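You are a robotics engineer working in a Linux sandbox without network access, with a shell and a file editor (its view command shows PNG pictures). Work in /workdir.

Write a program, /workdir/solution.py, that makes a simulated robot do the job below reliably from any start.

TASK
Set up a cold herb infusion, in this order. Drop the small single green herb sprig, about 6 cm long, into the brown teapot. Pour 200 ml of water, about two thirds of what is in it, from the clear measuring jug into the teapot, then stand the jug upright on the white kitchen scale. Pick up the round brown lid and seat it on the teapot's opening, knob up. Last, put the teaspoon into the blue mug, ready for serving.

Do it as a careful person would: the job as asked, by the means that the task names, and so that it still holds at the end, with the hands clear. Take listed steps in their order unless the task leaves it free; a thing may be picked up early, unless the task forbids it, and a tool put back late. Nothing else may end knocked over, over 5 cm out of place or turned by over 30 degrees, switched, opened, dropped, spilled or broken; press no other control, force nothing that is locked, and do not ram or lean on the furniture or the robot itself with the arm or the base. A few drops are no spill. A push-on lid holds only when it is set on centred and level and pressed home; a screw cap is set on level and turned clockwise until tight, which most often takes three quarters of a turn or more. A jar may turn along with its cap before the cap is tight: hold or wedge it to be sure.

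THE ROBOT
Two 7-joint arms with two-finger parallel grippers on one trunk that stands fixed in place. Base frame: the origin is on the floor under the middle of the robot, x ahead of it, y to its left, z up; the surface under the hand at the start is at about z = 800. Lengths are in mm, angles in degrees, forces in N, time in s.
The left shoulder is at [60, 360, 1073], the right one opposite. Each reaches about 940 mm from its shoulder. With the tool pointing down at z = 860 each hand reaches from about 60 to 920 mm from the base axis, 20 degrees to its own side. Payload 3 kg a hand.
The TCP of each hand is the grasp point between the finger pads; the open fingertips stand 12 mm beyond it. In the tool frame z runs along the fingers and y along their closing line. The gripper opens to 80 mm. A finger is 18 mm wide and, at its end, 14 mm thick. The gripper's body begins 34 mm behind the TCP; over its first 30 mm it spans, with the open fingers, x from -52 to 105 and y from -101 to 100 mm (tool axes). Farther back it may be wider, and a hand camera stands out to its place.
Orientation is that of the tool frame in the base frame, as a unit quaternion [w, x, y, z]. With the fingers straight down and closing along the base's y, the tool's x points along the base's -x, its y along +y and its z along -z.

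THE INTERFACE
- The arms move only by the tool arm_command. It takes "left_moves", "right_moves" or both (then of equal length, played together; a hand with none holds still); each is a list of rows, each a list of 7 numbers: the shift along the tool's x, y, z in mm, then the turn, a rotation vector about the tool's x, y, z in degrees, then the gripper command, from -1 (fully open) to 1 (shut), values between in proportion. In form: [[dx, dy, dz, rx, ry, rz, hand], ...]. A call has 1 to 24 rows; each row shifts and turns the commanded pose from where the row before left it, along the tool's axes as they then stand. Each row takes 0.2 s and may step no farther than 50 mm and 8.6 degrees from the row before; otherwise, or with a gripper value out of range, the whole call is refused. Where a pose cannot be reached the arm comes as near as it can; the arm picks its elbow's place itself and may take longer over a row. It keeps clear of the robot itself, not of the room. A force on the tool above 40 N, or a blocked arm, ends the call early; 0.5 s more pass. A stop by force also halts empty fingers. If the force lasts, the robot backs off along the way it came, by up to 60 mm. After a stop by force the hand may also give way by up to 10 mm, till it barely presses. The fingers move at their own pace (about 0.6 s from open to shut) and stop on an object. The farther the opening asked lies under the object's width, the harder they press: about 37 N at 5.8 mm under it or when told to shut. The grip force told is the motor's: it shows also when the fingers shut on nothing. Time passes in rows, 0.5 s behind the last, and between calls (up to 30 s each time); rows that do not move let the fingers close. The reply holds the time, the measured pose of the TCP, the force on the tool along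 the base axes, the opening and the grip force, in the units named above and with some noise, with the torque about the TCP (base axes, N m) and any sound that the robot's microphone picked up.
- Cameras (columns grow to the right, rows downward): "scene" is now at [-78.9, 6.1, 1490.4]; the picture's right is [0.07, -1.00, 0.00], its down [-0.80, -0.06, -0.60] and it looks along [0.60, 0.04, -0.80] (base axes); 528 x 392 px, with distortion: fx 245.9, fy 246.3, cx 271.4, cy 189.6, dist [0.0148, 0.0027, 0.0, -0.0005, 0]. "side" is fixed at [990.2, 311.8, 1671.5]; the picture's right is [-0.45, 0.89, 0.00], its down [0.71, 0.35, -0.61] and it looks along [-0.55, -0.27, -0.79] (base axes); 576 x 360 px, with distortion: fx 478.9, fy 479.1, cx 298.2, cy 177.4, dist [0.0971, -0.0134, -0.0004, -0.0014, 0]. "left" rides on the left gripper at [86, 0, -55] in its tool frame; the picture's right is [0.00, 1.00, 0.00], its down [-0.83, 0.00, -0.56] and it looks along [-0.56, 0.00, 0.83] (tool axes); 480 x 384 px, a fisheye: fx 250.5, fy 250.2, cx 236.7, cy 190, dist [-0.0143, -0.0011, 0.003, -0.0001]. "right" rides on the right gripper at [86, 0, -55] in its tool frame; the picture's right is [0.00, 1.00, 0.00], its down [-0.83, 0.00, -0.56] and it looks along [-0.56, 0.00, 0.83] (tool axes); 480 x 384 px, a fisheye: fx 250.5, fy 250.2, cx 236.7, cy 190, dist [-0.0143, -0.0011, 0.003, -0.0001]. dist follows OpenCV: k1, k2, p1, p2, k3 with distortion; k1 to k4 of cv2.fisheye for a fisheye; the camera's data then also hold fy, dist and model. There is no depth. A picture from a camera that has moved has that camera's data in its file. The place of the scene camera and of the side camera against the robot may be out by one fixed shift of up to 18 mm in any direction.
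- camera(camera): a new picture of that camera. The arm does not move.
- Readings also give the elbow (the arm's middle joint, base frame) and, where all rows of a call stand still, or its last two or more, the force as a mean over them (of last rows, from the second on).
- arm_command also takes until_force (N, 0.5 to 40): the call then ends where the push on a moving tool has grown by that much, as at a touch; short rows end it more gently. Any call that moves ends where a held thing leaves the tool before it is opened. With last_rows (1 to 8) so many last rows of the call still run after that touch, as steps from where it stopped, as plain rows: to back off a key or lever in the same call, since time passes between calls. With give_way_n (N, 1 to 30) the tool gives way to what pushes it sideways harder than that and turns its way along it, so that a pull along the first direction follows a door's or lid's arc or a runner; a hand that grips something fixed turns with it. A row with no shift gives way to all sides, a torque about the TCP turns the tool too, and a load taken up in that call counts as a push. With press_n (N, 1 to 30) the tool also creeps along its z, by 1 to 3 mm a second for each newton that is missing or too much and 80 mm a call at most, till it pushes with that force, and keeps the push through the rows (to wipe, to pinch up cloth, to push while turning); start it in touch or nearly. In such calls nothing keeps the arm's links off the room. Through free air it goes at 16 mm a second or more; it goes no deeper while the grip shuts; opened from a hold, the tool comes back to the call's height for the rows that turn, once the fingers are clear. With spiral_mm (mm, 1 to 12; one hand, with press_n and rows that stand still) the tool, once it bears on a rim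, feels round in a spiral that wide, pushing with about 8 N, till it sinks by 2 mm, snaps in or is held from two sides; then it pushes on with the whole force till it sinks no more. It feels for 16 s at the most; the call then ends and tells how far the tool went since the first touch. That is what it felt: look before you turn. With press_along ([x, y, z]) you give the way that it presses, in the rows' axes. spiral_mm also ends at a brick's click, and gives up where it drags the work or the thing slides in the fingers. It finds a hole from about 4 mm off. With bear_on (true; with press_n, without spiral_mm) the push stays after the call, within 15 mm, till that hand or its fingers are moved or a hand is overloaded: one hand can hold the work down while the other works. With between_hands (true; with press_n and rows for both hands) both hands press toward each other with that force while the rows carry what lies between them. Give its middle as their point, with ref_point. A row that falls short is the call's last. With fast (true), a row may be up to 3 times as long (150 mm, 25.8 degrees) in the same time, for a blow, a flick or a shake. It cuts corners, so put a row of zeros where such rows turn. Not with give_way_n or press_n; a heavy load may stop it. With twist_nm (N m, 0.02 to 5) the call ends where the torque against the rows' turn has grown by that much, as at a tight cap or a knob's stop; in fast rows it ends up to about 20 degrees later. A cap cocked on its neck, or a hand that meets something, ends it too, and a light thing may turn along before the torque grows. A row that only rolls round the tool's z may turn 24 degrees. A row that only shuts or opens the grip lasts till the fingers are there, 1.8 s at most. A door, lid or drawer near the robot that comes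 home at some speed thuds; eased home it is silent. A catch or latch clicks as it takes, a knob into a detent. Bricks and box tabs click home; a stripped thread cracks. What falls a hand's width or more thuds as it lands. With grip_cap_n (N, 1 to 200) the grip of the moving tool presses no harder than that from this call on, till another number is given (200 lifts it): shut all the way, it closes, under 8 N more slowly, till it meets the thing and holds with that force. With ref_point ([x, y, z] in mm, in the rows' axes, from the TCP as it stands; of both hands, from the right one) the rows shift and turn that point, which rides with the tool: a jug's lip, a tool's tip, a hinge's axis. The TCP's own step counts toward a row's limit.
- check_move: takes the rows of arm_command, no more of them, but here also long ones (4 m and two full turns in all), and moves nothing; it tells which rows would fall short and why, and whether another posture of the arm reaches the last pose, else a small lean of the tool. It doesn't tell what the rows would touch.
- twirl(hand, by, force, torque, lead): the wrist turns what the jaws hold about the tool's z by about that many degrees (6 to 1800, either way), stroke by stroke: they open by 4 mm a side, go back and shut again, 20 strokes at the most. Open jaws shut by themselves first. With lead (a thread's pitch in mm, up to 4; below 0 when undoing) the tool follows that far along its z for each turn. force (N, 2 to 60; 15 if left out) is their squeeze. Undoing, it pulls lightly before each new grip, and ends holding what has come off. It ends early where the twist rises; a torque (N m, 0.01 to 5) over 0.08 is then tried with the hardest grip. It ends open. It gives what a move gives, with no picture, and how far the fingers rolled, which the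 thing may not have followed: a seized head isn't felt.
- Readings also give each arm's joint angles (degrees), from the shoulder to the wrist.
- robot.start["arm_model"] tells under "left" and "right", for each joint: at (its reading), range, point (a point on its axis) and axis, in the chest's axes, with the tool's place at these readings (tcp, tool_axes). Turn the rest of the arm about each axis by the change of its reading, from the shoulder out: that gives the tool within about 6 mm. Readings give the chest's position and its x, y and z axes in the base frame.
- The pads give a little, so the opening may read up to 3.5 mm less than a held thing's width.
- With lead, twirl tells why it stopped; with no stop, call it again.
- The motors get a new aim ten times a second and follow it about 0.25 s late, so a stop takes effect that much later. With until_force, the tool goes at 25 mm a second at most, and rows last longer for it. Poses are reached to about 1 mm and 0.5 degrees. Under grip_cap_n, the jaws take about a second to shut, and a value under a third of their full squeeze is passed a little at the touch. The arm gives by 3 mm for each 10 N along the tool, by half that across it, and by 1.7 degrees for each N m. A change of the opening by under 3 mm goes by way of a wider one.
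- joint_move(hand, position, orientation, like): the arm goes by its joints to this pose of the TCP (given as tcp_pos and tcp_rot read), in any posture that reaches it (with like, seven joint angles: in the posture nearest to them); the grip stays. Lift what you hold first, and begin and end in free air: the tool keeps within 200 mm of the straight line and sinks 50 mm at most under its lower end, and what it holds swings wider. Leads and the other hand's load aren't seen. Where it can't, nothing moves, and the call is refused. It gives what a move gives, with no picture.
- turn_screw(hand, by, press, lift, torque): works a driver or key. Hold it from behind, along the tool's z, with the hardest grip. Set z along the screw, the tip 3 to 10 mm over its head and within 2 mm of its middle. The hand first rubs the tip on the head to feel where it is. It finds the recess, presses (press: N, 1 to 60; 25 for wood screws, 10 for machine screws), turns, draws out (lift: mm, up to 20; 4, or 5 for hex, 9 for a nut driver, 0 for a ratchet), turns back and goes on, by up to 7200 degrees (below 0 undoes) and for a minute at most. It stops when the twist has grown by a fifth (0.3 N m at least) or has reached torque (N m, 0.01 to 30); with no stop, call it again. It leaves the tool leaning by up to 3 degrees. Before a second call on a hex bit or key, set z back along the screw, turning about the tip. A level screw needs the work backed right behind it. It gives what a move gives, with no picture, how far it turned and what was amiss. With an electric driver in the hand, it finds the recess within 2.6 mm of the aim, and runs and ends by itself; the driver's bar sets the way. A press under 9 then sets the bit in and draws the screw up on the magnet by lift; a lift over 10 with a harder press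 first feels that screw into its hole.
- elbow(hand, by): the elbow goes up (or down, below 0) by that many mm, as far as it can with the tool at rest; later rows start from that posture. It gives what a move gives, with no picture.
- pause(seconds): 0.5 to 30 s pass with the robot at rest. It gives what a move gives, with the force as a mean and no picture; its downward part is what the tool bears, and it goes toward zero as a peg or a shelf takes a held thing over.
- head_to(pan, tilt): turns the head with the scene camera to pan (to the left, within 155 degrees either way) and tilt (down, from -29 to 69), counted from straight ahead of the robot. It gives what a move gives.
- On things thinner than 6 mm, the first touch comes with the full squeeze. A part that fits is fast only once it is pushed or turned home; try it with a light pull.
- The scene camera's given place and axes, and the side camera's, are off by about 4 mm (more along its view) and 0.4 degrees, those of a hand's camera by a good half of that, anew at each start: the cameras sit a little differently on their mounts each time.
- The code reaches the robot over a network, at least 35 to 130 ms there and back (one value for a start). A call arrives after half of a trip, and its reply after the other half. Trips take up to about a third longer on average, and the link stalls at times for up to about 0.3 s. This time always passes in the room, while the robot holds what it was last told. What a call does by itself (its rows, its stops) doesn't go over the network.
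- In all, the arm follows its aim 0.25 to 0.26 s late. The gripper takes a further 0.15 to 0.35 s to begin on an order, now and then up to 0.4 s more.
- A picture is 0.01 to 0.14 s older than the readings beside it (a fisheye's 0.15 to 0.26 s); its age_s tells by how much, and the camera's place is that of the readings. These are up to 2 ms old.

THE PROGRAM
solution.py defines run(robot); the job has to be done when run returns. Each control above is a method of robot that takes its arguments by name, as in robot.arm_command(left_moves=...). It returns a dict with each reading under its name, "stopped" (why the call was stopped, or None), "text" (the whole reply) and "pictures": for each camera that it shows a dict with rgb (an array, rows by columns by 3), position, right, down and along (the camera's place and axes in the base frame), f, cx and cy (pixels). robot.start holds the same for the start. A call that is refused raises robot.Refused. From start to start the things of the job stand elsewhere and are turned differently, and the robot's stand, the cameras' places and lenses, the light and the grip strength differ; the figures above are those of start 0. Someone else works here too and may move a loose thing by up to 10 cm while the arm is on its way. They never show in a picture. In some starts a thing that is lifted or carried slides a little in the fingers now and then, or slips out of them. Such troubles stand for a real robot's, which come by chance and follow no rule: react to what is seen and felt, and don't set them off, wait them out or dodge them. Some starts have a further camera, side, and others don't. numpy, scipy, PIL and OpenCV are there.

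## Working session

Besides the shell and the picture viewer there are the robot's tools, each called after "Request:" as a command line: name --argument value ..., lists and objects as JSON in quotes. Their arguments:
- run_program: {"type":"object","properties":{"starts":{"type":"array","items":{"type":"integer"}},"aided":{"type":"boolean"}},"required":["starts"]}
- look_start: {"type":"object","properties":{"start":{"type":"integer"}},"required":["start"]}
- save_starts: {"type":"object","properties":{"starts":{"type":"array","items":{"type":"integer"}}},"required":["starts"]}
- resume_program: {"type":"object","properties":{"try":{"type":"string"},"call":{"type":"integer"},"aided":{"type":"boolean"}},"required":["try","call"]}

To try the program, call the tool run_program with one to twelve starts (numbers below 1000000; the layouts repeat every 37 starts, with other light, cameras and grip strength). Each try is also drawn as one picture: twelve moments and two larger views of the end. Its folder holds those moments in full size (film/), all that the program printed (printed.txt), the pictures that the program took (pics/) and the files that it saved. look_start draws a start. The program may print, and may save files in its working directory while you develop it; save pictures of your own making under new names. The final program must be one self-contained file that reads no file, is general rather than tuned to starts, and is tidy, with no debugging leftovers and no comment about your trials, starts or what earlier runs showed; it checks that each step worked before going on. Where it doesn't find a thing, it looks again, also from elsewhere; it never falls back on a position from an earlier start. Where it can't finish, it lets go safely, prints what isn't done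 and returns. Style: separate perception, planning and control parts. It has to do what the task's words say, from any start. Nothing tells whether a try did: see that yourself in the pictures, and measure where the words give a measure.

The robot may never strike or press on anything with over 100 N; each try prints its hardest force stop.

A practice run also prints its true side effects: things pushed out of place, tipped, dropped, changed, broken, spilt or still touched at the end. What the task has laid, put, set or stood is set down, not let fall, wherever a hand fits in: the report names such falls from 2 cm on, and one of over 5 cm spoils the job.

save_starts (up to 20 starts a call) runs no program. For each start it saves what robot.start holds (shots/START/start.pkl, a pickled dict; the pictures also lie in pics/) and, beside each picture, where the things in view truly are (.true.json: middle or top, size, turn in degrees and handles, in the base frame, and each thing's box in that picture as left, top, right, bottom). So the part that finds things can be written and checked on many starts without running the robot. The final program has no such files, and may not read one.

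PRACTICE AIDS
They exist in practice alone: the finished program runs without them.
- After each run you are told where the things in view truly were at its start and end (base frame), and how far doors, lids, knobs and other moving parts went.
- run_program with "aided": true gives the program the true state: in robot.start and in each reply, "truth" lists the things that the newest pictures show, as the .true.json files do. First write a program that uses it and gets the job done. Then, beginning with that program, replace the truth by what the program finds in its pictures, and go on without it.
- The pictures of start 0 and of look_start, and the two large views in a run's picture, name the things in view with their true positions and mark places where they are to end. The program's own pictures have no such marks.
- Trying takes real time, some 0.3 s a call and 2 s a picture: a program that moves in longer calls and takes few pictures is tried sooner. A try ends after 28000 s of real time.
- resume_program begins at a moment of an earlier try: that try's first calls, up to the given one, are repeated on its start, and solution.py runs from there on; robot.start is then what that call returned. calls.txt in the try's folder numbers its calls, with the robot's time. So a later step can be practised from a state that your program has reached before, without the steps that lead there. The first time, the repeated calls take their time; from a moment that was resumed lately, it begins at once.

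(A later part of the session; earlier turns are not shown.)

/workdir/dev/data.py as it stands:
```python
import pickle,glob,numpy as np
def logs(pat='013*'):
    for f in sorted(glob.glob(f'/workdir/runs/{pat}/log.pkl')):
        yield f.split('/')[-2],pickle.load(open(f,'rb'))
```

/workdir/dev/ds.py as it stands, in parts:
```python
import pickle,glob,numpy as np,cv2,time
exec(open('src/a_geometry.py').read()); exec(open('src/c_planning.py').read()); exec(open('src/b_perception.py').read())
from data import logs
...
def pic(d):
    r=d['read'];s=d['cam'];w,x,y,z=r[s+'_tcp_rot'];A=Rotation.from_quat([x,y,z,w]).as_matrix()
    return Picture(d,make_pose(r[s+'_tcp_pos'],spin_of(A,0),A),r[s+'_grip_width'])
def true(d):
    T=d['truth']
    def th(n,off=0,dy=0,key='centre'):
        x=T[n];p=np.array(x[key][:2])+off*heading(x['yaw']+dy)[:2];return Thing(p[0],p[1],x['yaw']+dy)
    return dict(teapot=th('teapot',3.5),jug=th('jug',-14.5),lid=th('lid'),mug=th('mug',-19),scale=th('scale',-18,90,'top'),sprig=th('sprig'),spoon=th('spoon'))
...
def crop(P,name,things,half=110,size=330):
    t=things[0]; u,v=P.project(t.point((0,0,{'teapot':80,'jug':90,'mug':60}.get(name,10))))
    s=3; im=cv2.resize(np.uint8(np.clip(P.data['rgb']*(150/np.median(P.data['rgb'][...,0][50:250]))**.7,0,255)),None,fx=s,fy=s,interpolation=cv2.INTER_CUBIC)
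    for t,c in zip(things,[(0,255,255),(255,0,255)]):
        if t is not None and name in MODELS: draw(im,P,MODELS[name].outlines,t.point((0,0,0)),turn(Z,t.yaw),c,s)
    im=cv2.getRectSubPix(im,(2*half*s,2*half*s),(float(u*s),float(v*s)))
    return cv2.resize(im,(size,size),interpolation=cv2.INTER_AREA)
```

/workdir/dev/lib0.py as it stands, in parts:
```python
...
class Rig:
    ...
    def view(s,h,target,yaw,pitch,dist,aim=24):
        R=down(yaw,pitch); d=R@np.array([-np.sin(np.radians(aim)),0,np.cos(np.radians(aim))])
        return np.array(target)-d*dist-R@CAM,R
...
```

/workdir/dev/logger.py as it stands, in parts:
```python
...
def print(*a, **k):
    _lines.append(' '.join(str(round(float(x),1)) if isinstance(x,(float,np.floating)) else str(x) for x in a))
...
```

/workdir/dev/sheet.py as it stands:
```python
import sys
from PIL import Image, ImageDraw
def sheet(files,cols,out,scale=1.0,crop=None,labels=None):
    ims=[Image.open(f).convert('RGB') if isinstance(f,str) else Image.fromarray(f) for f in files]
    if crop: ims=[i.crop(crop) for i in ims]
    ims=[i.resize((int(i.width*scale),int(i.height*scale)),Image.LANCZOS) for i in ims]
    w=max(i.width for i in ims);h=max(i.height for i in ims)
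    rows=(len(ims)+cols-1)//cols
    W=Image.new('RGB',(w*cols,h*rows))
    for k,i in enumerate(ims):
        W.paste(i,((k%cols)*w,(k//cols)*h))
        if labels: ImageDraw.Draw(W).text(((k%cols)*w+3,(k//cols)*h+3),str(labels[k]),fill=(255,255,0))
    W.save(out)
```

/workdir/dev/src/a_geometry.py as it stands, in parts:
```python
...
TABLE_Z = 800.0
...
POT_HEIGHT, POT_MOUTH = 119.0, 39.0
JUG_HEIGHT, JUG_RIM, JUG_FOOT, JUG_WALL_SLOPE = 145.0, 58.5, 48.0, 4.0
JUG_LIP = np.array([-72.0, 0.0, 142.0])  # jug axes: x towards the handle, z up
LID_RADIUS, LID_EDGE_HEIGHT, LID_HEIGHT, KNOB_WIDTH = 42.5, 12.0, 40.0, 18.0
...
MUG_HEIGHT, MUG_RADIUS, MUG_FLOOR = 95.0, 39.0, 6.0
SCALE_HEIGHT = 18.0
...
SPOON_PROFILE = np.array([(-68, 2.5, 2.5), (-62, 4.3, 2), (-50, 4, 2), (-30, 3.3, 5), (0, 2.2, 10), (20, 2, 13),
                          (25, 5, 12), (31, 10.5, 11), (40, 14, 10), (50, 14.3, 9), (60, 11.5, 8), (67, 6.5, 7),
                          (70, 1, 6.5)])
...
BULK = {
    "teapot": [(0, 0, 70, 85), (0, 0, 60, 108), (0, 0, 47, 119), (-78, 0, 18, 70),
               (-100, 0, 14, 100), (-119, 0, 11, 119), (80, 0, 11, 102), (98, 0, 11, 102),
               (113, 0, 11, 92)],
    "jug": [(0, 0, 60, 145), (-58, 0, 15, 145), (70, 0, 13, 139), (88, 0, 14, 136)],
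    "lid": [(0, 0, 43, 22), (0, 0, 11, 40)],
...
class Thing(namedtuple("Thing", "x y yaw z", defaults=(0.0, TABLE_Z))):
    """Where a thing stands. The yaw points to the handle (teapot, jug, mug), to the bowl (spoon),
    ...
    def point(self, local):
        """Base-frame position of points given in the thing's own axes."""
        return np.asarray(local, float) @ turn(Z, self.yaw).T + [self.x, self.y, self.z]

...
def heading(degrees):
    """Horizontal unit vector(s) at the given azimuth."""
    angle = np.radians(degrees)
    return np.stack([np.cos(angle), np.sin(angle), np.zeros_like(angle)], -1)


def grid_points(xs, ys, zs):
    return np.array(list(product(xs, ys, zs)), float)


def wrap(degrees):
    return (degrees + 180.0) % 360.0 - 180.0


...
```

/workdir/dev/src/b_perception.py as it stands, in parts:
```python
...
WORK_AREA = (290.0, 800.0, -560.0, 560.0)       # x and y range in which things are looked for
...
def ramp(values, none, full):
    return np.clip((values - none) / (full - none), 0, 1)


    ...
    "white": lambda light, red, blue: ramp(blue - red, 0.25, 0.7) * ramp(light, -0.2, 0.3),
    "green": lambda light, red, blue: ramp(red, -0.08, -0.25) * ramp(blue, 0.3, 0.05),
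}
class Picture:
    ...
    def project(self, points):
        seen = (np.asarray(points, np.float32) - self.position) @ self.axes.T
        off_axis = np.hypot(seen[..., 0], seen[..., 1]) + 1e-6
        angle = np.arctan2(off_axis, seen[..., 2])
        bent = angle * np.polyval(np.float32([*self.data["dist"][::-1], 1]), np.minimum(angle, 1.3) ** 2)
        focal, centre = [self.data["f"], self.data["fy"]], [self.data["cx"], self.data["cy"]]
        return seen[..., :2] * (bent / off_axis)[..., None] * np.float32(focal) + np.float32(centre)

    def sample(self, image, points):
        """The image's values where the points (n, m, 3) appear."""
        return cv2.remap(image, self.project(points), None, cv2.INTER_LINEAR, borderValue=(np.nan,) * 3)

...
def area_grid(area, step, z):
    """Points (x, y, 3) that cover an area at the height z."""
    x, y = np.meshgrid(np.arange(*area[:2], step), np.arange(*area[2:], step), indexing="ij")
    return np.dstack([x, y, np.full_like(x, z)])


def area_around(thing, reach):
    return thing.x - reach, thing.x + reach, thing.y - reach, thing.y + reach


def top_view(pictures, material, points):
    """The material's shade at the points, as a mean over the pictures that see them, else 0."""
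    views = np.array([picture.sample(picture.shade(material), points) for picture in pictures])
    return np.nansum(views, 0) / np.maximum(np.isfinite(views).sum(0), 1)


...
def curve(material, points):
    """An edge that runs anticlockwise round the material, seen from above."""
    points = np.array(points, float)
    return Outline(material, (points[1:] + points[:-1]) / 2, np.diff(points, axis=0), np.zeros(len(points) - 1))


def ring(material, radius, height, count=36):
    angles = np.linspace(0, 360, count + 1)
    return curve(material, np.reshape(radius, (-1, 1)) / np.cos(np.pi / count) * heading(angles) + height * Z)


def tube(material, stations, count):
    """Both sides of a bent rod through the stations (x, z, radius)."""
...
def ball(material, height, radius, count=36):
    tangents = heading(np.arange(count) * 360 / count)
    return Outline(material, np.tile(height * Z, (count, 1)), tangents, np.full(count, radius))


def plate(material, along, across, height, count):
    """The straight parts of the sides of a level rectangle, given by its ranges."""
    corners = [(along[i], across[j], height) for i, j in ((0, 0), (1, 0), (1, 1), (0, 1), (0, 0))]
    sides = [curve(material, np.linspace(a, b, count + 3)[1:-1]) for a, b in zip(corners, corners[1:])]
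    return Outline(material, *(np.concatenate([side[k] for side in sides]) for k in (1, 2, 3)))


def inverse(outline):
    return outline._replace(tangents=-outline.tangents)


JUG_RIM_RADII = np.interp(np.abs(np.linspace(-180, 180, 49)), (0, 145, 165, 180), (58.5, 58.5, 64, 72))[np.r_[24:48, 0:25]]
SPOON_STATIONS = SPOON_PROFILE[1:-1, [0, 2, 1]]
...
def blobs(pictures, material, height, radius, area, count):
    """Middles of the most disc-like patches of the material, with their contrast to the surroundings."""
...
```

View /workdir/dev/v.png

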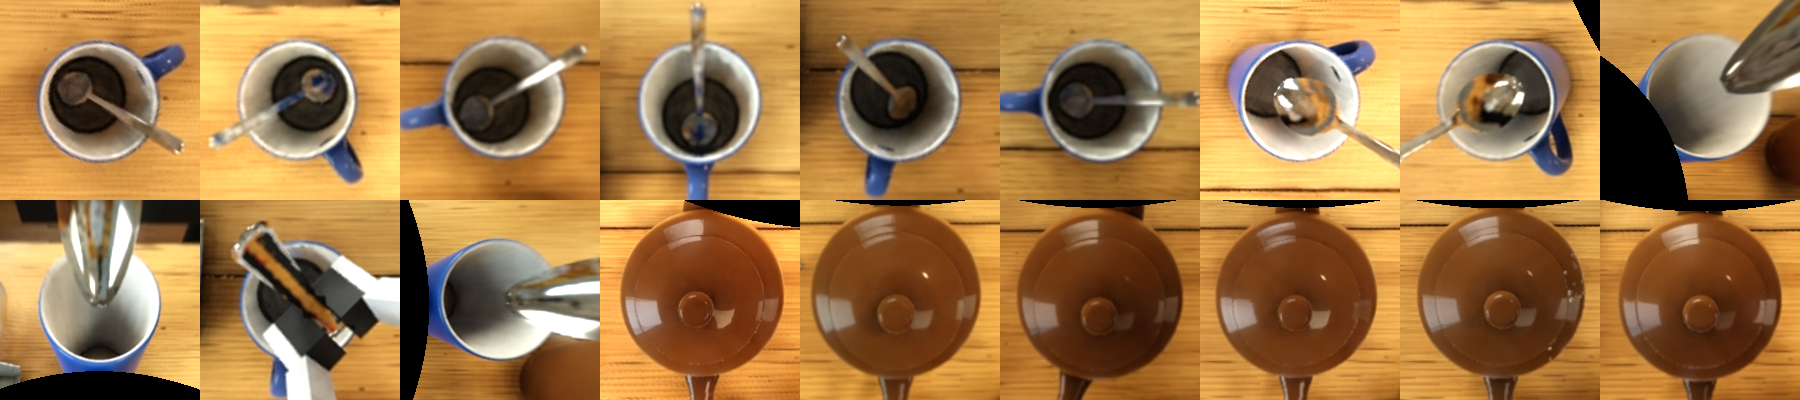

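```bash
cd /workdir/dev; python3 - <<'E'
s=open('src/b_perception.py').read()
i=s.index('JUG_RIM_RADII =')
s=s[:i]+'''JUG_RIM_RADII = np.interp(np.abs(wrap(np.linspace(0, 360, 49))), (0, 145, 165, 180), (59.5, 59.5, 64.5, 72))
SPOON_STATIONS = SPOON_PROFILE[1:-1, [0, 2, 1]]         # as (x, z, radius)

# A thing shows as a blob of some material, at a height, with a radius and at a place along the thing.
Blob = namedtuple("Blob", "material height radius along", defaults=(0.0,))
# The sharp outlines place a thing exactly; the rough ones only help to tell it from other things.
Model = namedtuple("Model", "blobs sharp rough least_support")
MODELS = {
    "teapot": Model(
        [Blob("dark", 70, 62)],
        [ring("hollow", POT_MOUTH - 1, POT_HEIGHT, 60),
         tube("dark", [(-82, 55, 17), (-97, 80, 11), (-108, 103, 8.5), (-120, 114, 7.5)], 10)],
        [ball("glaze", 71, 67), tube("dark", [(80, 100, 7.5), (100, 98, 7.5), (113, 72, 7.5), (110, 55, 7.5)], 8)],
        0.4),
    "scale": Model(
        [Blob("white", SCALE_HEIGHT, 90)],
        [plate("white", (-110, 110), (-85, 85), 15, 14)],
        [inverse(plate("white", (-95, -72), (-30, 30), SCALE_HEIGHT, 3))],
        0.4),
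    "jug": Model(
        [Blob("water", 30, 48)],
        [ring("glass", JUG_RIM_RADII, JUG_HEIGHT, 48), ring("glass", 51.3, JUG_WATER_LEVEL),
         tube("glass", [(66, 135, 10.5), (92, 133, 10.5)], 8), tube("glass", [(95, 125, 10.5), (95, 45, 10.5)], 5)],
        [ring("glass", JUG_FOOT, 2, 18)],
        0.4),
    "mug": Model(
        [Blob("pale", 80, 38), Blob("blue", 50, 42)],
        [ring("pale", MUG_RADIUS + 0.8, MUG_HEIGHT),
         tube("blue", [(46, 80, 6), (63, 78, 5), (72, 55, 4.5), (61, 28, 4.5)], 12)],
        [inverse(ring("blue", 36.5, MUG_HEIGHT, 18)), ring("blue", MUG_RADIUS, 3, 18)],
        0.3),
    "lid": Model(
        [Blob("glaze", 15, 40)],
        [ring(material, LID_RADIUS, LID_EDGE_HEIGHT, 30) for material in ("dark", "glaze")],
        [],
        0.5),
    "spoon": Model(
        [Blob("pale", 8, 14, 46)],
        [tube("pale", SPOON_STATIONS[:5], 16), tube("pale", SPOON_STATIONS[6:], 9),
         curve("pale", [(68, -6, 6), (70, 0, 6), (68, 6, 6)]), curve("pale", [(-68, 2, 2), (-69, 0, 2), (-68, -2, 2)])],
        [],
        0.6),
}


def outline_fit(outlines, pictures, places, axes, blur, full=1.0):
    """For each placing (n, 3), (n, 3, 3): the mean step in shade across the outlines where they are in
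    view, as a share of the full step. Outlines that are mostly out of view count for less."""
    total, count = np.zeros(len(places)), np.zeros(len(places))
    places, axes = np.float32(places), np.float32(axes).swapaxes(1, 2)
    for material, points, tangents, radii in outlines:
        centres, tangents = np.float32(points) @ axes + places[:, None], np.float32(tangents) @ axes
        radii = np.float32(radii)[:, None]
        for picture in pictures:
            sight = centres - picture.position
            distance = np.linalg.norm(sight, axis=-1, keepdims=True)
            outward = np.cross(sight, tangents)
            outward /= np.linalg.norm(outward, axis=-1, keepdims=True) + 1e-6
            edge = radii / np.sqrt(np.maximum(1 - (radii / distance) ** 2, 0.3))
            gap = (1 + blur) * distance / picture.data["f"]
            inside = centres + np.where(edge > 0, np.maximum(edge - gap, 0), -gap) * outward
            shade = picture.shade(material, blur)
            step = picture.sample(shade, inside) - picture.sample(shade, centres + (edge + gap) * outward)
            total += np.nansum(np.clip(step / full, -0.5, 1), axis=1)
            count += np.isfinite(step).sum(axis=1)
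    return total / np.maximum(count, 0.6 * sum(len(outline.radii) for outline in outlines))


def climb(score, start, steps, rounds):
    """Pattern search for the best of score(candidates), with steps that halve when nothing is gained."""
    best, steps = np.array(start, float), np.array(steps, float)
    pattern = np.array(list(product(*[(0, -1, 1) if step else (0,) for step in steps])))
    for _ in range(rounds):
        scores = score(best + pattern * steps)
        winner = int(np.argmax(scores))
        best = best + pattern[winner] * steps
        if winner == 0:
            steps /= 2
    return best, scores[winner]


# ---- Things on the table -------------------------------------------------------------

def find_blobs(pictures, blob, area, count):
    """Middles of the patches that look most like the blob and least like their surroundings."""
    step = max(2.0, blob.radius / 8)
    points = area_grid(area + 1.8 * blob.radius * np.array([-1, 1, -1, 1]), step, TABLE_Z + blob.height)
    reach = np.hypot(*np.mgrid[-15:16, -15:16]) * step / blob.radius
    disc, around = reach < 1, (reach > 1.25) & (reach < 1.8)
    kernel = disc / disc.sum() - 1.3 * around / around.sum()
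    contrast = cv2.filter2D(np.float32(top_view(pictures, blob.material, points)), -1, kernel)
    x, y = points[..., 0], points[..., 1]
    peaks = ((contrast == ndimage.maximum_filter(contrast, 11)) & (contrast > 0.03)
             & (x > area[0]) & (x < area[1]) & (y > area[2]) & (y < area[3]))
    return points[peaks][np.argsort(-contrast[peaks])[:count], :2]


def match_model(name, pictures, area, near):
    """The best match of a thing's outlines in the area, and the share of them that the pictures support."""
    model = MODELS[name]
    yaws, turning = (np.zeros(1), 0.0) if name == "lid" else (np.arange(0, 360, 10.0), 4.0)

    def fit(outlines, blur, full):
        def score(candidates):
            places = np.column_stack([candidates[:, :2], np.full(len(candidates), TABLE_Z)])
            axes = Rotation.from_euler("z", candidates[:, 2:], degrees=True).as_matrix()
            return outline_fit(outlines, pictures, places, axes, blur, full)
        return score

    coarse, support = fit(model.sharp + model.rough, 2.5, 0.5), fit(model.sharp + model.rough, 1.2, 0.35)
    starts = [near[:3]] if near else []
    for blob in model.blobs:
        for middle in find_blobs(pictures, blob, area, int(np.clip(160 / blob.radius, 3, 10))):
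            shifts = blob.radius / 5 * grid_points((-1, 0, 1), (-1, 0, 1), (0,))[:, None]
            places = middle + (shifts - blob.along * heading(yaws))[..., :2]
            candidates = np.column_stack([places.reshape(-1, 2), np.tile(yaws, len(shifts))])
            starts.append(candidates[np.argmax(coarse(candidates))])
    if not starts:
        return None, 0.0
    starts = np.array([climb(coarse, start, (3, 3, turning), 6)[0] for start in starts])
    best = starts[np.argmax(coarse(starts))]
    if not model.blobs[0].along:
        turned = np.column_stack([np.tile(best[:2], (len(yaws), 1)), best[2] + yaws])
        best = turned[np.argmax(coarse(turned))]
    best = climb(fit(model.sharp, 1.0, 1.0), best, (1.5, 1.5, turning / 2), 12)[0]
    return Thing(*best), support(best[None])[0]


def find_sprig(pictures, area):
    """The green patch that has the sprig's size and lies by itself."""
    for middle in find_blobs(pictures, Blob("green", 6, 26), area, 4):
        points = area_grid(area_around(Thing(*middle), 70), 1.0, TABLE_Z + 6)
        green, places = top_view(pictures, "green", points), points[..., :2]
        for _ in range(3):
            inner = green * (np.linalg.norm(places - middle, axis=-1) < 40)
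            middle = np.average(places, (0, 1), inner + 1e-9)
        spread, directions = np.linalg.eigh(np.cov(places.reshape(-1, 2).T, aweights=inner.ravel() + 1e-9))
        if 150 < inner.sum() < 1400 and green.sum() < 1.3 * inner.sum() and spread[0] < 11 ** 2:
            return Thing(*middle, np.degrees(np.arctan2(directions[1, 1], directions[0, 1])))
    return None


def locate(name, pictures, near=None):
    """Where a thing stands on the table, or None. With near, only that neighbourhood is searched."""
    area = area_around(near, 125) if near else WORK_AREA
    if name == "sprig":
        return find_sprig(pictures, area)
    thing, support = match_model(name, pictures, area, near)
    return thing if support >= MODELS[name].least_support else None


class Clutter:
    """Heights of everything else on the table. A spot is free where some picture shows bare wood there,
    and what stands on the other spots is no higher than the lowest place that wood is seen through."""

    AREA, CELL, TALLEST = (260.0, 960.0, -640.0, 640.0), 5.0, 260.0

    def __init__(self, pictures, things):
        floor = area_grid(self.AREA, self.CELL, TABLE_Z)
        woods = [self.wood(picture) for picture in pictures]
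        bare = np.array([picture.sample(wood, floor) for picture, wood in zip(pictures, woods)])
        known = np.array([picture.sample(self.silhouettes(picture, things), floor) for picture in pictures])
        free = (bare > 0.5).any(0)
        taken = ndimage.binary_opening(((bare <= 0.5) & (known < 0.5)).any(0) & ~free, np.ones((3, 3)))
        # The table begins where most of a row is wood.
        taken[:np.argmax(free.sum(1) > 0.55 * np.isfinite(bare).any(0).sum(1)) + 2] = False
        levels = np.arange(0, self.TALLEST + 1, self.CELL)
        solid, self.heights = [taken], np.zeros(taken.shape)
        for level in levels[1:]:
            self.heights[solid[-1]] = level
            through = [picture.sample(wood, floor + level * Z) > 0.5 for picture, wood in zip(pictures, woods)]
            solid.append(solid[-1] & ~np.any(through, axis=0))
        space = np.pad(np.stack(solid, -1), ((0, 0), (0, 0), (0, 30)))
        self.field = np.float32(ndimage.distance_transform_edt(~space) - 0.5) * self.CELL

    @staticmethod
    def wood(picture):
        """1 where the picture shows the table; its grain and seams are smoothed away."""
        light, red, blue = (cv2.medianBlur(np.nan_to_num(channel), 5) for channel in picture.colours)
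        plain = (light > -0.7) & (light < 0.45) & (np.abs(blue - red + 0.1) < 0.3) & (np.abs(red + 0.5 * blue - 0.03) < 0.13)
        plain = cv2.morphologyEx(np.uint8(plain), cv2.MORPH_OPEN, np.ones((5, 5), np.uint8))
        return np.where(np.isnan(picture.colours[0]), np.nan, plain).astype(np.float32)

    @staticmethod
    def silhouettes(picture, things):
        mask = np.zeros(picture.colours[0].shape, np.float32)
        for name, thing in things.items():
            for along, across, radius, height in BULK[name]:
                circle = (radius + 8) * heading(np.arange(0, 360, 30)) + (along, across, 0)
                corners = picture.project(thing.point(np.vstack([circle, circle + height * Z])))
                cv2.fillConvexPoly(mask, cv2.convexHull(np.int32(corners)), 1)
        return mask

    def distance(self, points):
        cells = np.rint((points - (self.AREA[0], self.AREA[2], TABLE_Z)) / self.CELL).astype(int)
        inside = np.clip(cells, 0, np.array(self.field.shape) - 1)
        beyond = np.linalg.norm(np.float32(cells - inside), axis=-1) * self.CELL
        return np.hypot(self.field[inside[..., 0], inside[..., 1], inside[..., 2]], beyond)
'''
open('src/b_perception.py','w').write(s)
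a=open('src/a_geometry.py').read()
a=a.replace('JUG_LIP = np','JUG_WATER_LEVEL = 43.0\nJUG_LIP = np'); open('src/a_geometry.py','w').write(a)
d=open('ds.py').read().replace('MODELS[name].outlines','MODELS[name].sharp+MODELS[name].rough'); open('ds.py','w').write(d)
E
cat > f3.py <<'E'
exec(open('ds.py').read())
import sys,collections
E=collections.defaultdict(list)
for run,L in logs(sys.argv[1]):
    Ps=[pic(d) for d in L[:4]]; T=true(L[3]); out=[]
    for n in BULK:
        t0=time.time(); th,fit=match_model(n,Ps,WORK_AREA,None) if n!='sprig' else (find_sprig(Ps,WORK_AREA),1)
        if th is None: out.append(n+' NONE'); continue
        dy=wrap(th.yaw-T[n].yaw) if n!='sprig' else wrap(2*(th.yaw-T[n].yaw))/2
        e=[th.x-T[n].x,th.y-T[n].y,dy*(n!='lid'),fit,time.time()-t0]
        if np.hypot(*e[:2])>8 or abs(e[2])>(15 if n=='sprig' else 5): out.append('%s %.0f,%.0f,%.0f f%.2f'%(n,*e[:4]))
        else: E[n].append(e)
    if out: print(run[9:],' | '.join(out))
np.set_printoptions(suppress=True)
for n,e in E.items(): print(n,len(e),np.median(e,0).round(2),np.std(e,0).round(2),'minfit',np.min(e,0)[3].round(2))
E
python3 f3.py '01[34]*'
```

```text
2 spoon -96,4,-176 f0.58
3 sprig NONE
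7 spoon 24,-282,180 f0.31
11 lid 9,-1,-0 f0.73
12 teapot -412,260,150 f0.31
28 teapot -333,245,60 f0.31
54 sprig -5,-7,-0 f1.00
teapot 12 [-2.21 -1.15 -0.44  0.79  0.77] [1.36 2.26 0.46 0.05 0.06] minfit 0.68
jug 14 [-0.94 -2.07  0.    0.64  0.76] [1.6  1.45 0.58 0.03 0.16] minfit 0.54
lid 13 [0.66 0.19 0.   0.84 0.26] [1.78 2.15 0.   0.04 0.11] minfit 0.74
mug 14 [-1.03 -1.18 -0.11  0.5   1.  ] [1.87 1.83 0.86 0.05 0.16] minfit 0.46
scale 14 [-0.92 -2.75 -0.06  0.92  0.35] [1.83 1.47 0.16 0.04 0.05] minfit 0.86
sprig 12 [1.06 0.65 2.72 1.   0.06] [1.85 2.63 3.51 0.   0.01] minfit 1.0
spoon 12 [-0.54  0.21  0.42  0.86  1.21] [1.52 1.59 0.57 0.12 0.17] minfit 0.6
```

```bash
cd /workdir/dev; cat > f9.py <<'E'
exec(open('ds.py').read())
ims=[]
for pat,n,m in (('013_start2','spoon','pale'),('013_start7','spoon','pale'),('013_start3','sprig','green'),('014_start54','sprig','green')):
    for run,L in logs(pat):
        Ps=[pic(d) for d in L[:4]]; T=true(L[3])[n]; G=area_grid(area_around(T,110),1.0,807)
        for P in Ps: ims.append(np.uint8(np.nan_to_num(P.sample(np.float32(P.data['rgb']),G))))
        for P in Ps: ims.append(np.uint8(255*np.nan_to_num(P.sample(P.shade(m),G),nan=.3)))
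        print(run,T,top_view(Ps,m,G).sum())
sheet(ims,8,'v.png')
E
python3 f9.py
```

```text
013_start2 Thing(x=np.float64(436.0), y=np.float64(-291.0), yaw=174.0, z=800.0) 6630.918486007469
013_start7 Thing(x=np.float64(550.0), y=np.float64(-170.0), yaw=0.0, z=800.0) 5670.618356928769
013_start3 Thing(x=np.float64(468.0), y=np.float64(238.0), yaw=-51.0, z=800.0) 875.5055510570364
014_start54 Thing(x=np.float64(350.0), y=np.float64(164.0), yaw=-158.0, z=800.0) 721.7942592430568
```

View /workdir/dev/v.png

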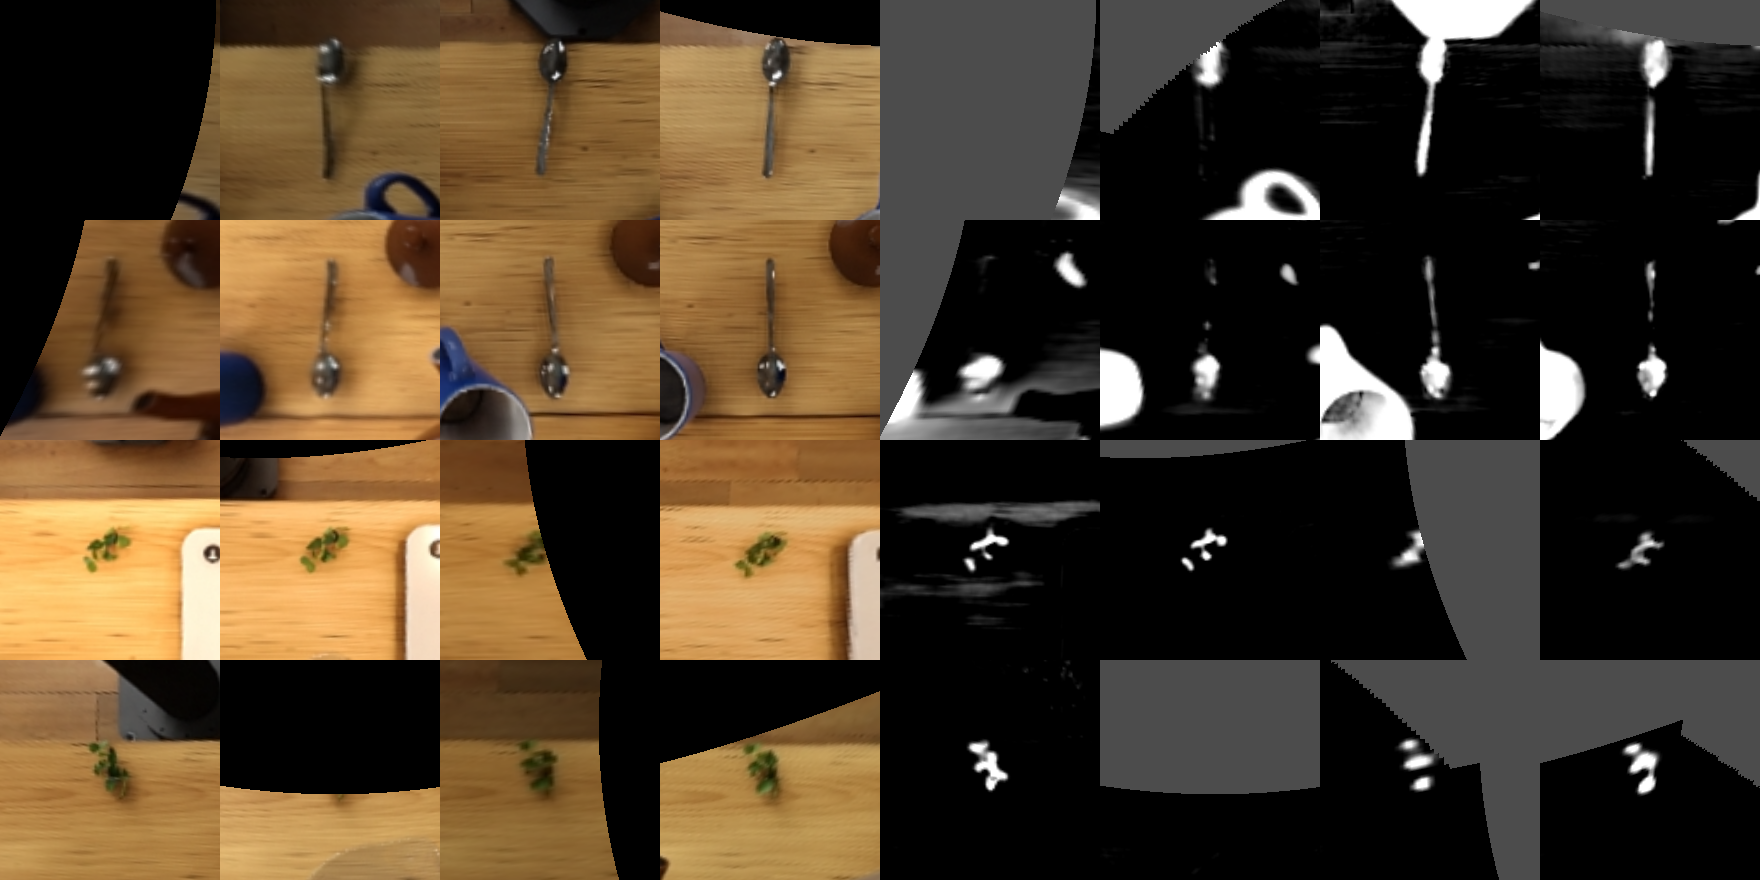

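```bash
cd /workdir/dev; python3 - <<'E'
s=open('src/b_perception.py').read()
s=s.replace('''ramp(red, -0.08, -0.25) * ramp(blue, 0.3, 0.05),''','''ramp(red, -0.06, -0.22) * ramp(blue, 0.3, 0.05) * ramp(light, 0.05, -0.25),
    "steel": lambda light, red, blue: np.minimum(1, ramp(blue - red, 0.1, 0.65) + ramp(light, -0.15, -1.1) * ramp(red, 0.2, 0.05)),''')
s=s.replace('''def top_view(pictures, material, points):
    """The material's shade at the points, as a mean over the pictures that see them, else 0."""
    views = np.array([picture.sample(picture.shade(material), points) for picture in pictures])
    return np.nansum(views, 0) / np.maximum(np.isfinite(views).sum(0), 1)
''','''def fuse(pictures, points, values):
    """Mean of the values that the pictures give for the points; near views count most. NaN if none does."""
    weights = np.array([np.sum((points - picture.position) ** 2, axis=-1) ** -2.0 for picture in pictures])
    weights = weights * np.isfinite(values)
    return np.nansum(weights * values, 0) / np.where(weights.any(0), weights.sum(0), np.nan)


def top_view(pictures, material, points):
    """The material's shade at the points, 0 where they are out of view."""
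    return np.nan_to_num(fuse(pictures, points, [picture.sample(picture.shade(material), points) for picture in pictures]))
''')
s=s.replace('''        radii = np.float32(radii)[:, None]
        for picture''','''        radii, steps = np.float32(radii)[:, None], []
        for picture''')
s=s.replace('''            total += np.nansum(np.clip(step / full, -0.5, 1), axis=1)
            count += np.isfinite(step).sum(axis=1)
''','''            steps.append(np.clip(step / full, -0.5, 1))
        steps = fuse(pictures, centres, steps)
        total += np.nansum(steps, axis=1)
        count += np.isfinite(steps).sum(axis=1)
''')
s=s.replace('[Blob("dark", 70, 62)]','[Blob("hollow", POT_HEIGHT, 38), Blob("glaze", 75, 62)]')
s=s.replace('''        [tube("pale", SPOON_STATIONS[:5], 16), tube("pale", SPOON_STATIONS[6:], 9),''','''        [tube("steel", SPOON_STATIONS[:5], 16), tube("pale", SPOON_STATIONS[6:], 9),''').replace('curve("pale", [(-68, 2, 2)','curve("steel", [(-68, 2, 2)')
s=s.replace('"blobs sharp rough least_support")','"blobs sharp rough least_support yaw_step", defaults=(10.0,))')
s=s.replace('''        [],
        0.5),''','''        [],
        0.5, 360.0),''').replace('''        [],
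        0.6),''','''        [],
        0.6, 5.0),''')
s=s.replace('''(np.zeros(1), 0.0) if name == "lid" else (np.arange(0, 360, 10.0), 4.0)''','''np.arange(0, 360, model.yaw_step), 0.4 * (model.yaw_step % 360)''')
s=s.replace("kernel = disc / disc.sum() - 1.3 * around","kernel = disc / disc.sum() - around")
open('src/b_perception.py','w').write(s)
E
python3 f3.py '01[34]*'
cat > f10.py <<'E'
exec(open('ds.py').read())
import sys,collections
E=collections.defaultdict(list)
for run,L in logs(sys.argv[1]):
    seen=collections.Counter()
    for d in L:
        if not d['tags'][1].startswith('look:'): continue
        n=d['tags'][1][5:]; T=true(d)[n]; P=pic(d); key=n+' '+'/'.join(d['tags'][2:5]).replace(':'+n,'')[:32]
        near=Thing(T.x+3,T.y-3,T.yaw+2)
        th,fit=match_model(n,[P],area_around(near,125),near) if n!='sprig' else (find_sprig([P],area_around(near,125)),1)
        if th is None: print(run[9:],d['call'],key,'NONE'); continue
        dy=wrap(th.yaw-T.yaw) if n!='sprig' else wrap(2*(th.yaw-T.yaw))/2
        e=[th.x-T.x,th.y-T.y,dy*(n!='lid'),fit]
        if np.hypot(*e[:2])>8 or abs(e[2])>(15 if n=='sprig' else 5): print(run[9:],d['call'],key,'%.0f,%.0f,%.0f f%.2f'%tuple(e))
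        else: E[key].append(e)
np.set_printoptions(suppress=True)
for n,e in sorted(E.items()): print(n,len(e),np.median(e,0).round(1),np.std(e,0).round(1),'minfit',np.min(e,0)[3].round(2))
E
python3 f10.py '01[34]*'
```

```text
11 lid 13,1,-0 f0.75
teapot 14 [-1.3  -1.39 -0.56  0.84  1.2 ] [1.61 1.81 0.43 0.04 0.17] minfit 0.74
jug 14 [-1.3  -1.89 -0.31  0.71  0.64] [1.71 1.38 0.65 0.04 0.09] minfit 0.61
lid 13 [0.78 0.   0.   0.85 0.21] [1.98 2.06 0.   0.04 0.03] minfit 0.73
mug 14 [-0.82 -1.12 -0.08  0.51  0.86] [2.08 1.73 0.81 0.05 0.13] minfit 0.47
scale 14 [-0.92 -2.91 -0.09  0.92  0.3 ] [1.91 1.41 0.13 0.04 0.04] minfit 0.86
sprig 14 [ 0.81 -1.04  3.18  1.    0.08] [2.13 2.86 3.18 0.   0.02] minfit 1.0
spoon 14 [-0.84 -0.12  0.7   0.93  1.23] [1.83 1.35 0.46 0.05 0.22] minfit 0.81
2 52 jug take_jug/pour_water/attempt -2,-1,-173 f0.51
2 102 teapot follow/over_pot/seat_lid -2,-0,-34 f0.68
3 52 jug take_jug/pour_water/attempt -1,-6,157 f0.59
3 102 teapot follow/over_pot/seat_lid -2,-2,-41 f0.64
4 52 jug take_jug/pour_water/attempt -2,-0,-126 f0.55
4 105 teapot follow/over_pot/seat_lid -0,0,-29 f0.76
5 74 jug take_jug/pour_water/attempt -0,1,-113 f0.62
6 49 jug take_jug/pour_water/attempt -0,-2,134 f0.56
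6 52 jug take_jug/pour_water/attempt -0,-2,5 f0.53
6 58 teapot follow/pour/pour_water -11,0,0 f0.31
6 102 teapot follow/over_pot/seat_lid -2,-3,31 f0.80
7 52 jug take_jug/pour_water/attempt -2,1,145 f0.60
7 102 teapot follow/over_pot/seat_lid -2,2,-48 f0.76
11 58 teapot follow/pour/pour_water -52,-13,-44 f0.21
11 103 teapot follow/over_pot/seat_lid 2,-0,45 f0.74
11 136 mug follow/serve_spoon/attempt -2,5,-106 f0.31
12 52 jug take_jug/pour_water/attempt -2,1,84 f0.53
12 58 teapot follow/pour/pour_water -13,13,6 f0.21
12 103 teapot follow/over_pot/seat_lid -2,2,-36 f0.56
12 137 mug follow/serve_spoon/attempt -35,6,-64 f0.10
12 158 spoon follow/pick/take_spoon 29,41,42 f0.42
12 161 spoon pick/take_spoon/shift_spoon 68,39,23 f0.38
12 176 spoon follow/pick/take_spoon 3,53,-139 f0.45
12 179 spoon pick/take_spoon/shift_spoon -113,44,12 f0.33
12 199 spoon follow/pick/take_spoon 0,49,-138 f0.41
12 215 spoon follow/pick/take_spoon 36,17,99 f0.32
24 49 jug take_jug/pour_water/attempt -0,-2,-86 f0.70
24 119 teapot follow/over_pot/seat_lid -1,-4,31 f0.52
24 255 spoon pick/take_spoon/shift_spoon -12,-99,25 f0.37
24 284 mug follow/serve_spoon/attempt 3,-2,-81 f0.41
28 103 teapot follow/over_pot/seat_lid 0,2,-28 f0.76
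29 17 sprig pick/drop_sprig/attempt -9,-24,1 f1.00
29 66 jug take_jug/pour_water/attempt -2,2,-72 f0.49
29 69 jug take_jug/pour_water/attempt 3,5,-128 f0.45
29 75 teapot follow/pour/pour_water 3,8,0 f0.49
29 119 teapot follow/over_pot/seat_lid -2,-0,-27 f0.78
29 153 mug follow/serve_spoon/attempt 4,-95,81 f0.23
36 71 jug take_jug/pour_water/attempt -2,1,138 f0.65
36 74 jug take_jug/pour_water/attempt -0,2,-174 f0.63
36 80 teapot follow/pour/pour_water -2,34,-19 f0.25
36 124 teapot follow/over_pot/seat_lid 2,-2,-27 f0.64
36 177 mug follow/serve_spoon/attempt -1,-0,77 f0.46
54 103 teapot follow/over_pot/seat_lid -3,-1,-34 f0.61
54 193 mug follow/serve_spoon/attempt 3,-1,-82 f0.40
54 210 spoon follow/pick/take_spoon -1,-4,6 f0.81
54 215 spoon pick/take_spoon/shift_spoon 8,-3,1 f0.66
9 52 jug take_jug/pour_water/attempt -4,4,177 f0.63
9 58 teapot follow/pour/pour_water -10,12,6 f0.21
9 102 teapot follow/over_pot/seat_lid -3,-3,30 f0.74
9 201 spoon follow/pick/take_spoon 88,-29,-178 f0.49
9 203 spoon follow/pick/take_spoon -10,0,-1 f0.84
9 206 spoon pick/take_spoon/shift_spoon 88,-25,-173 f0.50
jug follow/take_jug/pour_water 14 [-0.6 -1.6  0.1  0.7] [2.  1.3 0.9 0. ] minfit 0.64
jug take_jug/pour_water/attempt 14 [-1.3  0.1 -0.8  0.6] [1.5 2.8 2.1 0.1] minfit 0.46
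lid follow/pick/seat_lid 15 [-0.4  0.   0.   0.8] [2.  1.9 0.  0.1] minfit 0.66
lid pick/seat_lid/attempt 15 [-2.5 -0.4  0.   0.8] [2.2 1.9 0.  0.1] minfit 0.63
mug follow/serve_spoon/attempt 3 [ 0.2 -1.6 -1.4  0.4] [0.8 1.6 0.6 0. ] minfit 0.4
scale follow/stand_jug/pour_water 14 [-0.9 -0.8 -0.1  0.9] [2.3 1.6 0.2 0.1] minfit 0.67
spoon follow/pick/take_spoon 55 [0.1 0.  0.  1. ] [2.2 1.5 0.9 0. ] minfit 0.73
spoon pick/take_spoon/serve_spoon 31 [ 0.6 -0.4  0.1  0.9] [2.8 1.5 0.8 0. ] minfit 0.76
spoon pick/take_spoon/shift_spoon 18 [0.1 0.6 0.1 0.9] [2.  1.7 0.8 0.1] minfit 0.62
sprig follow/pick/drop_sprig 17 [-0.3 -0.5  2.2  1. ] [2.4 2.1 0.9 0. ] minfit 1.0
sprig pick/drop_sprig/attempt 16 [ 0.2 -0.4  2.   1. ] [2.7 2.  1.1 0. ] minfit 1.0
teapot follow/over_pot/drop_sprig 14 [-0.4 -1.5 -0.3  0.8] [1.8 2.  0.6 0.1] minfit 0.65
teapot follow/over_pot/seat_lid 1 [ 1.2  0.3 -0.1  0.8] [0. 0. 0. 0.] minfit 0.84
teapot follow/pour/pour_water 8 [-1.5 -1.5 -0.3  0.5] [2.9 2.9 1.2 0.1] minfit 0.27
```

```bash
cd /workdir/dev
python3 -c "
from data import *
from sheet import *
ims=[];lab=[]
for run,L in logs('01[34]*'):
    if run[9:] in ('2','4','6','11','12','29','36','9'):
        for d in L:
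            if d['tags'][1]=='look:teapot' and d['tags'][3]=='pour': ims.append(d['rgb']);lab.append(run+' '+str(d['call']))
sheet(ims,4,'v.png',0.8,labels=lab)
"
```

```text
(no output)
```

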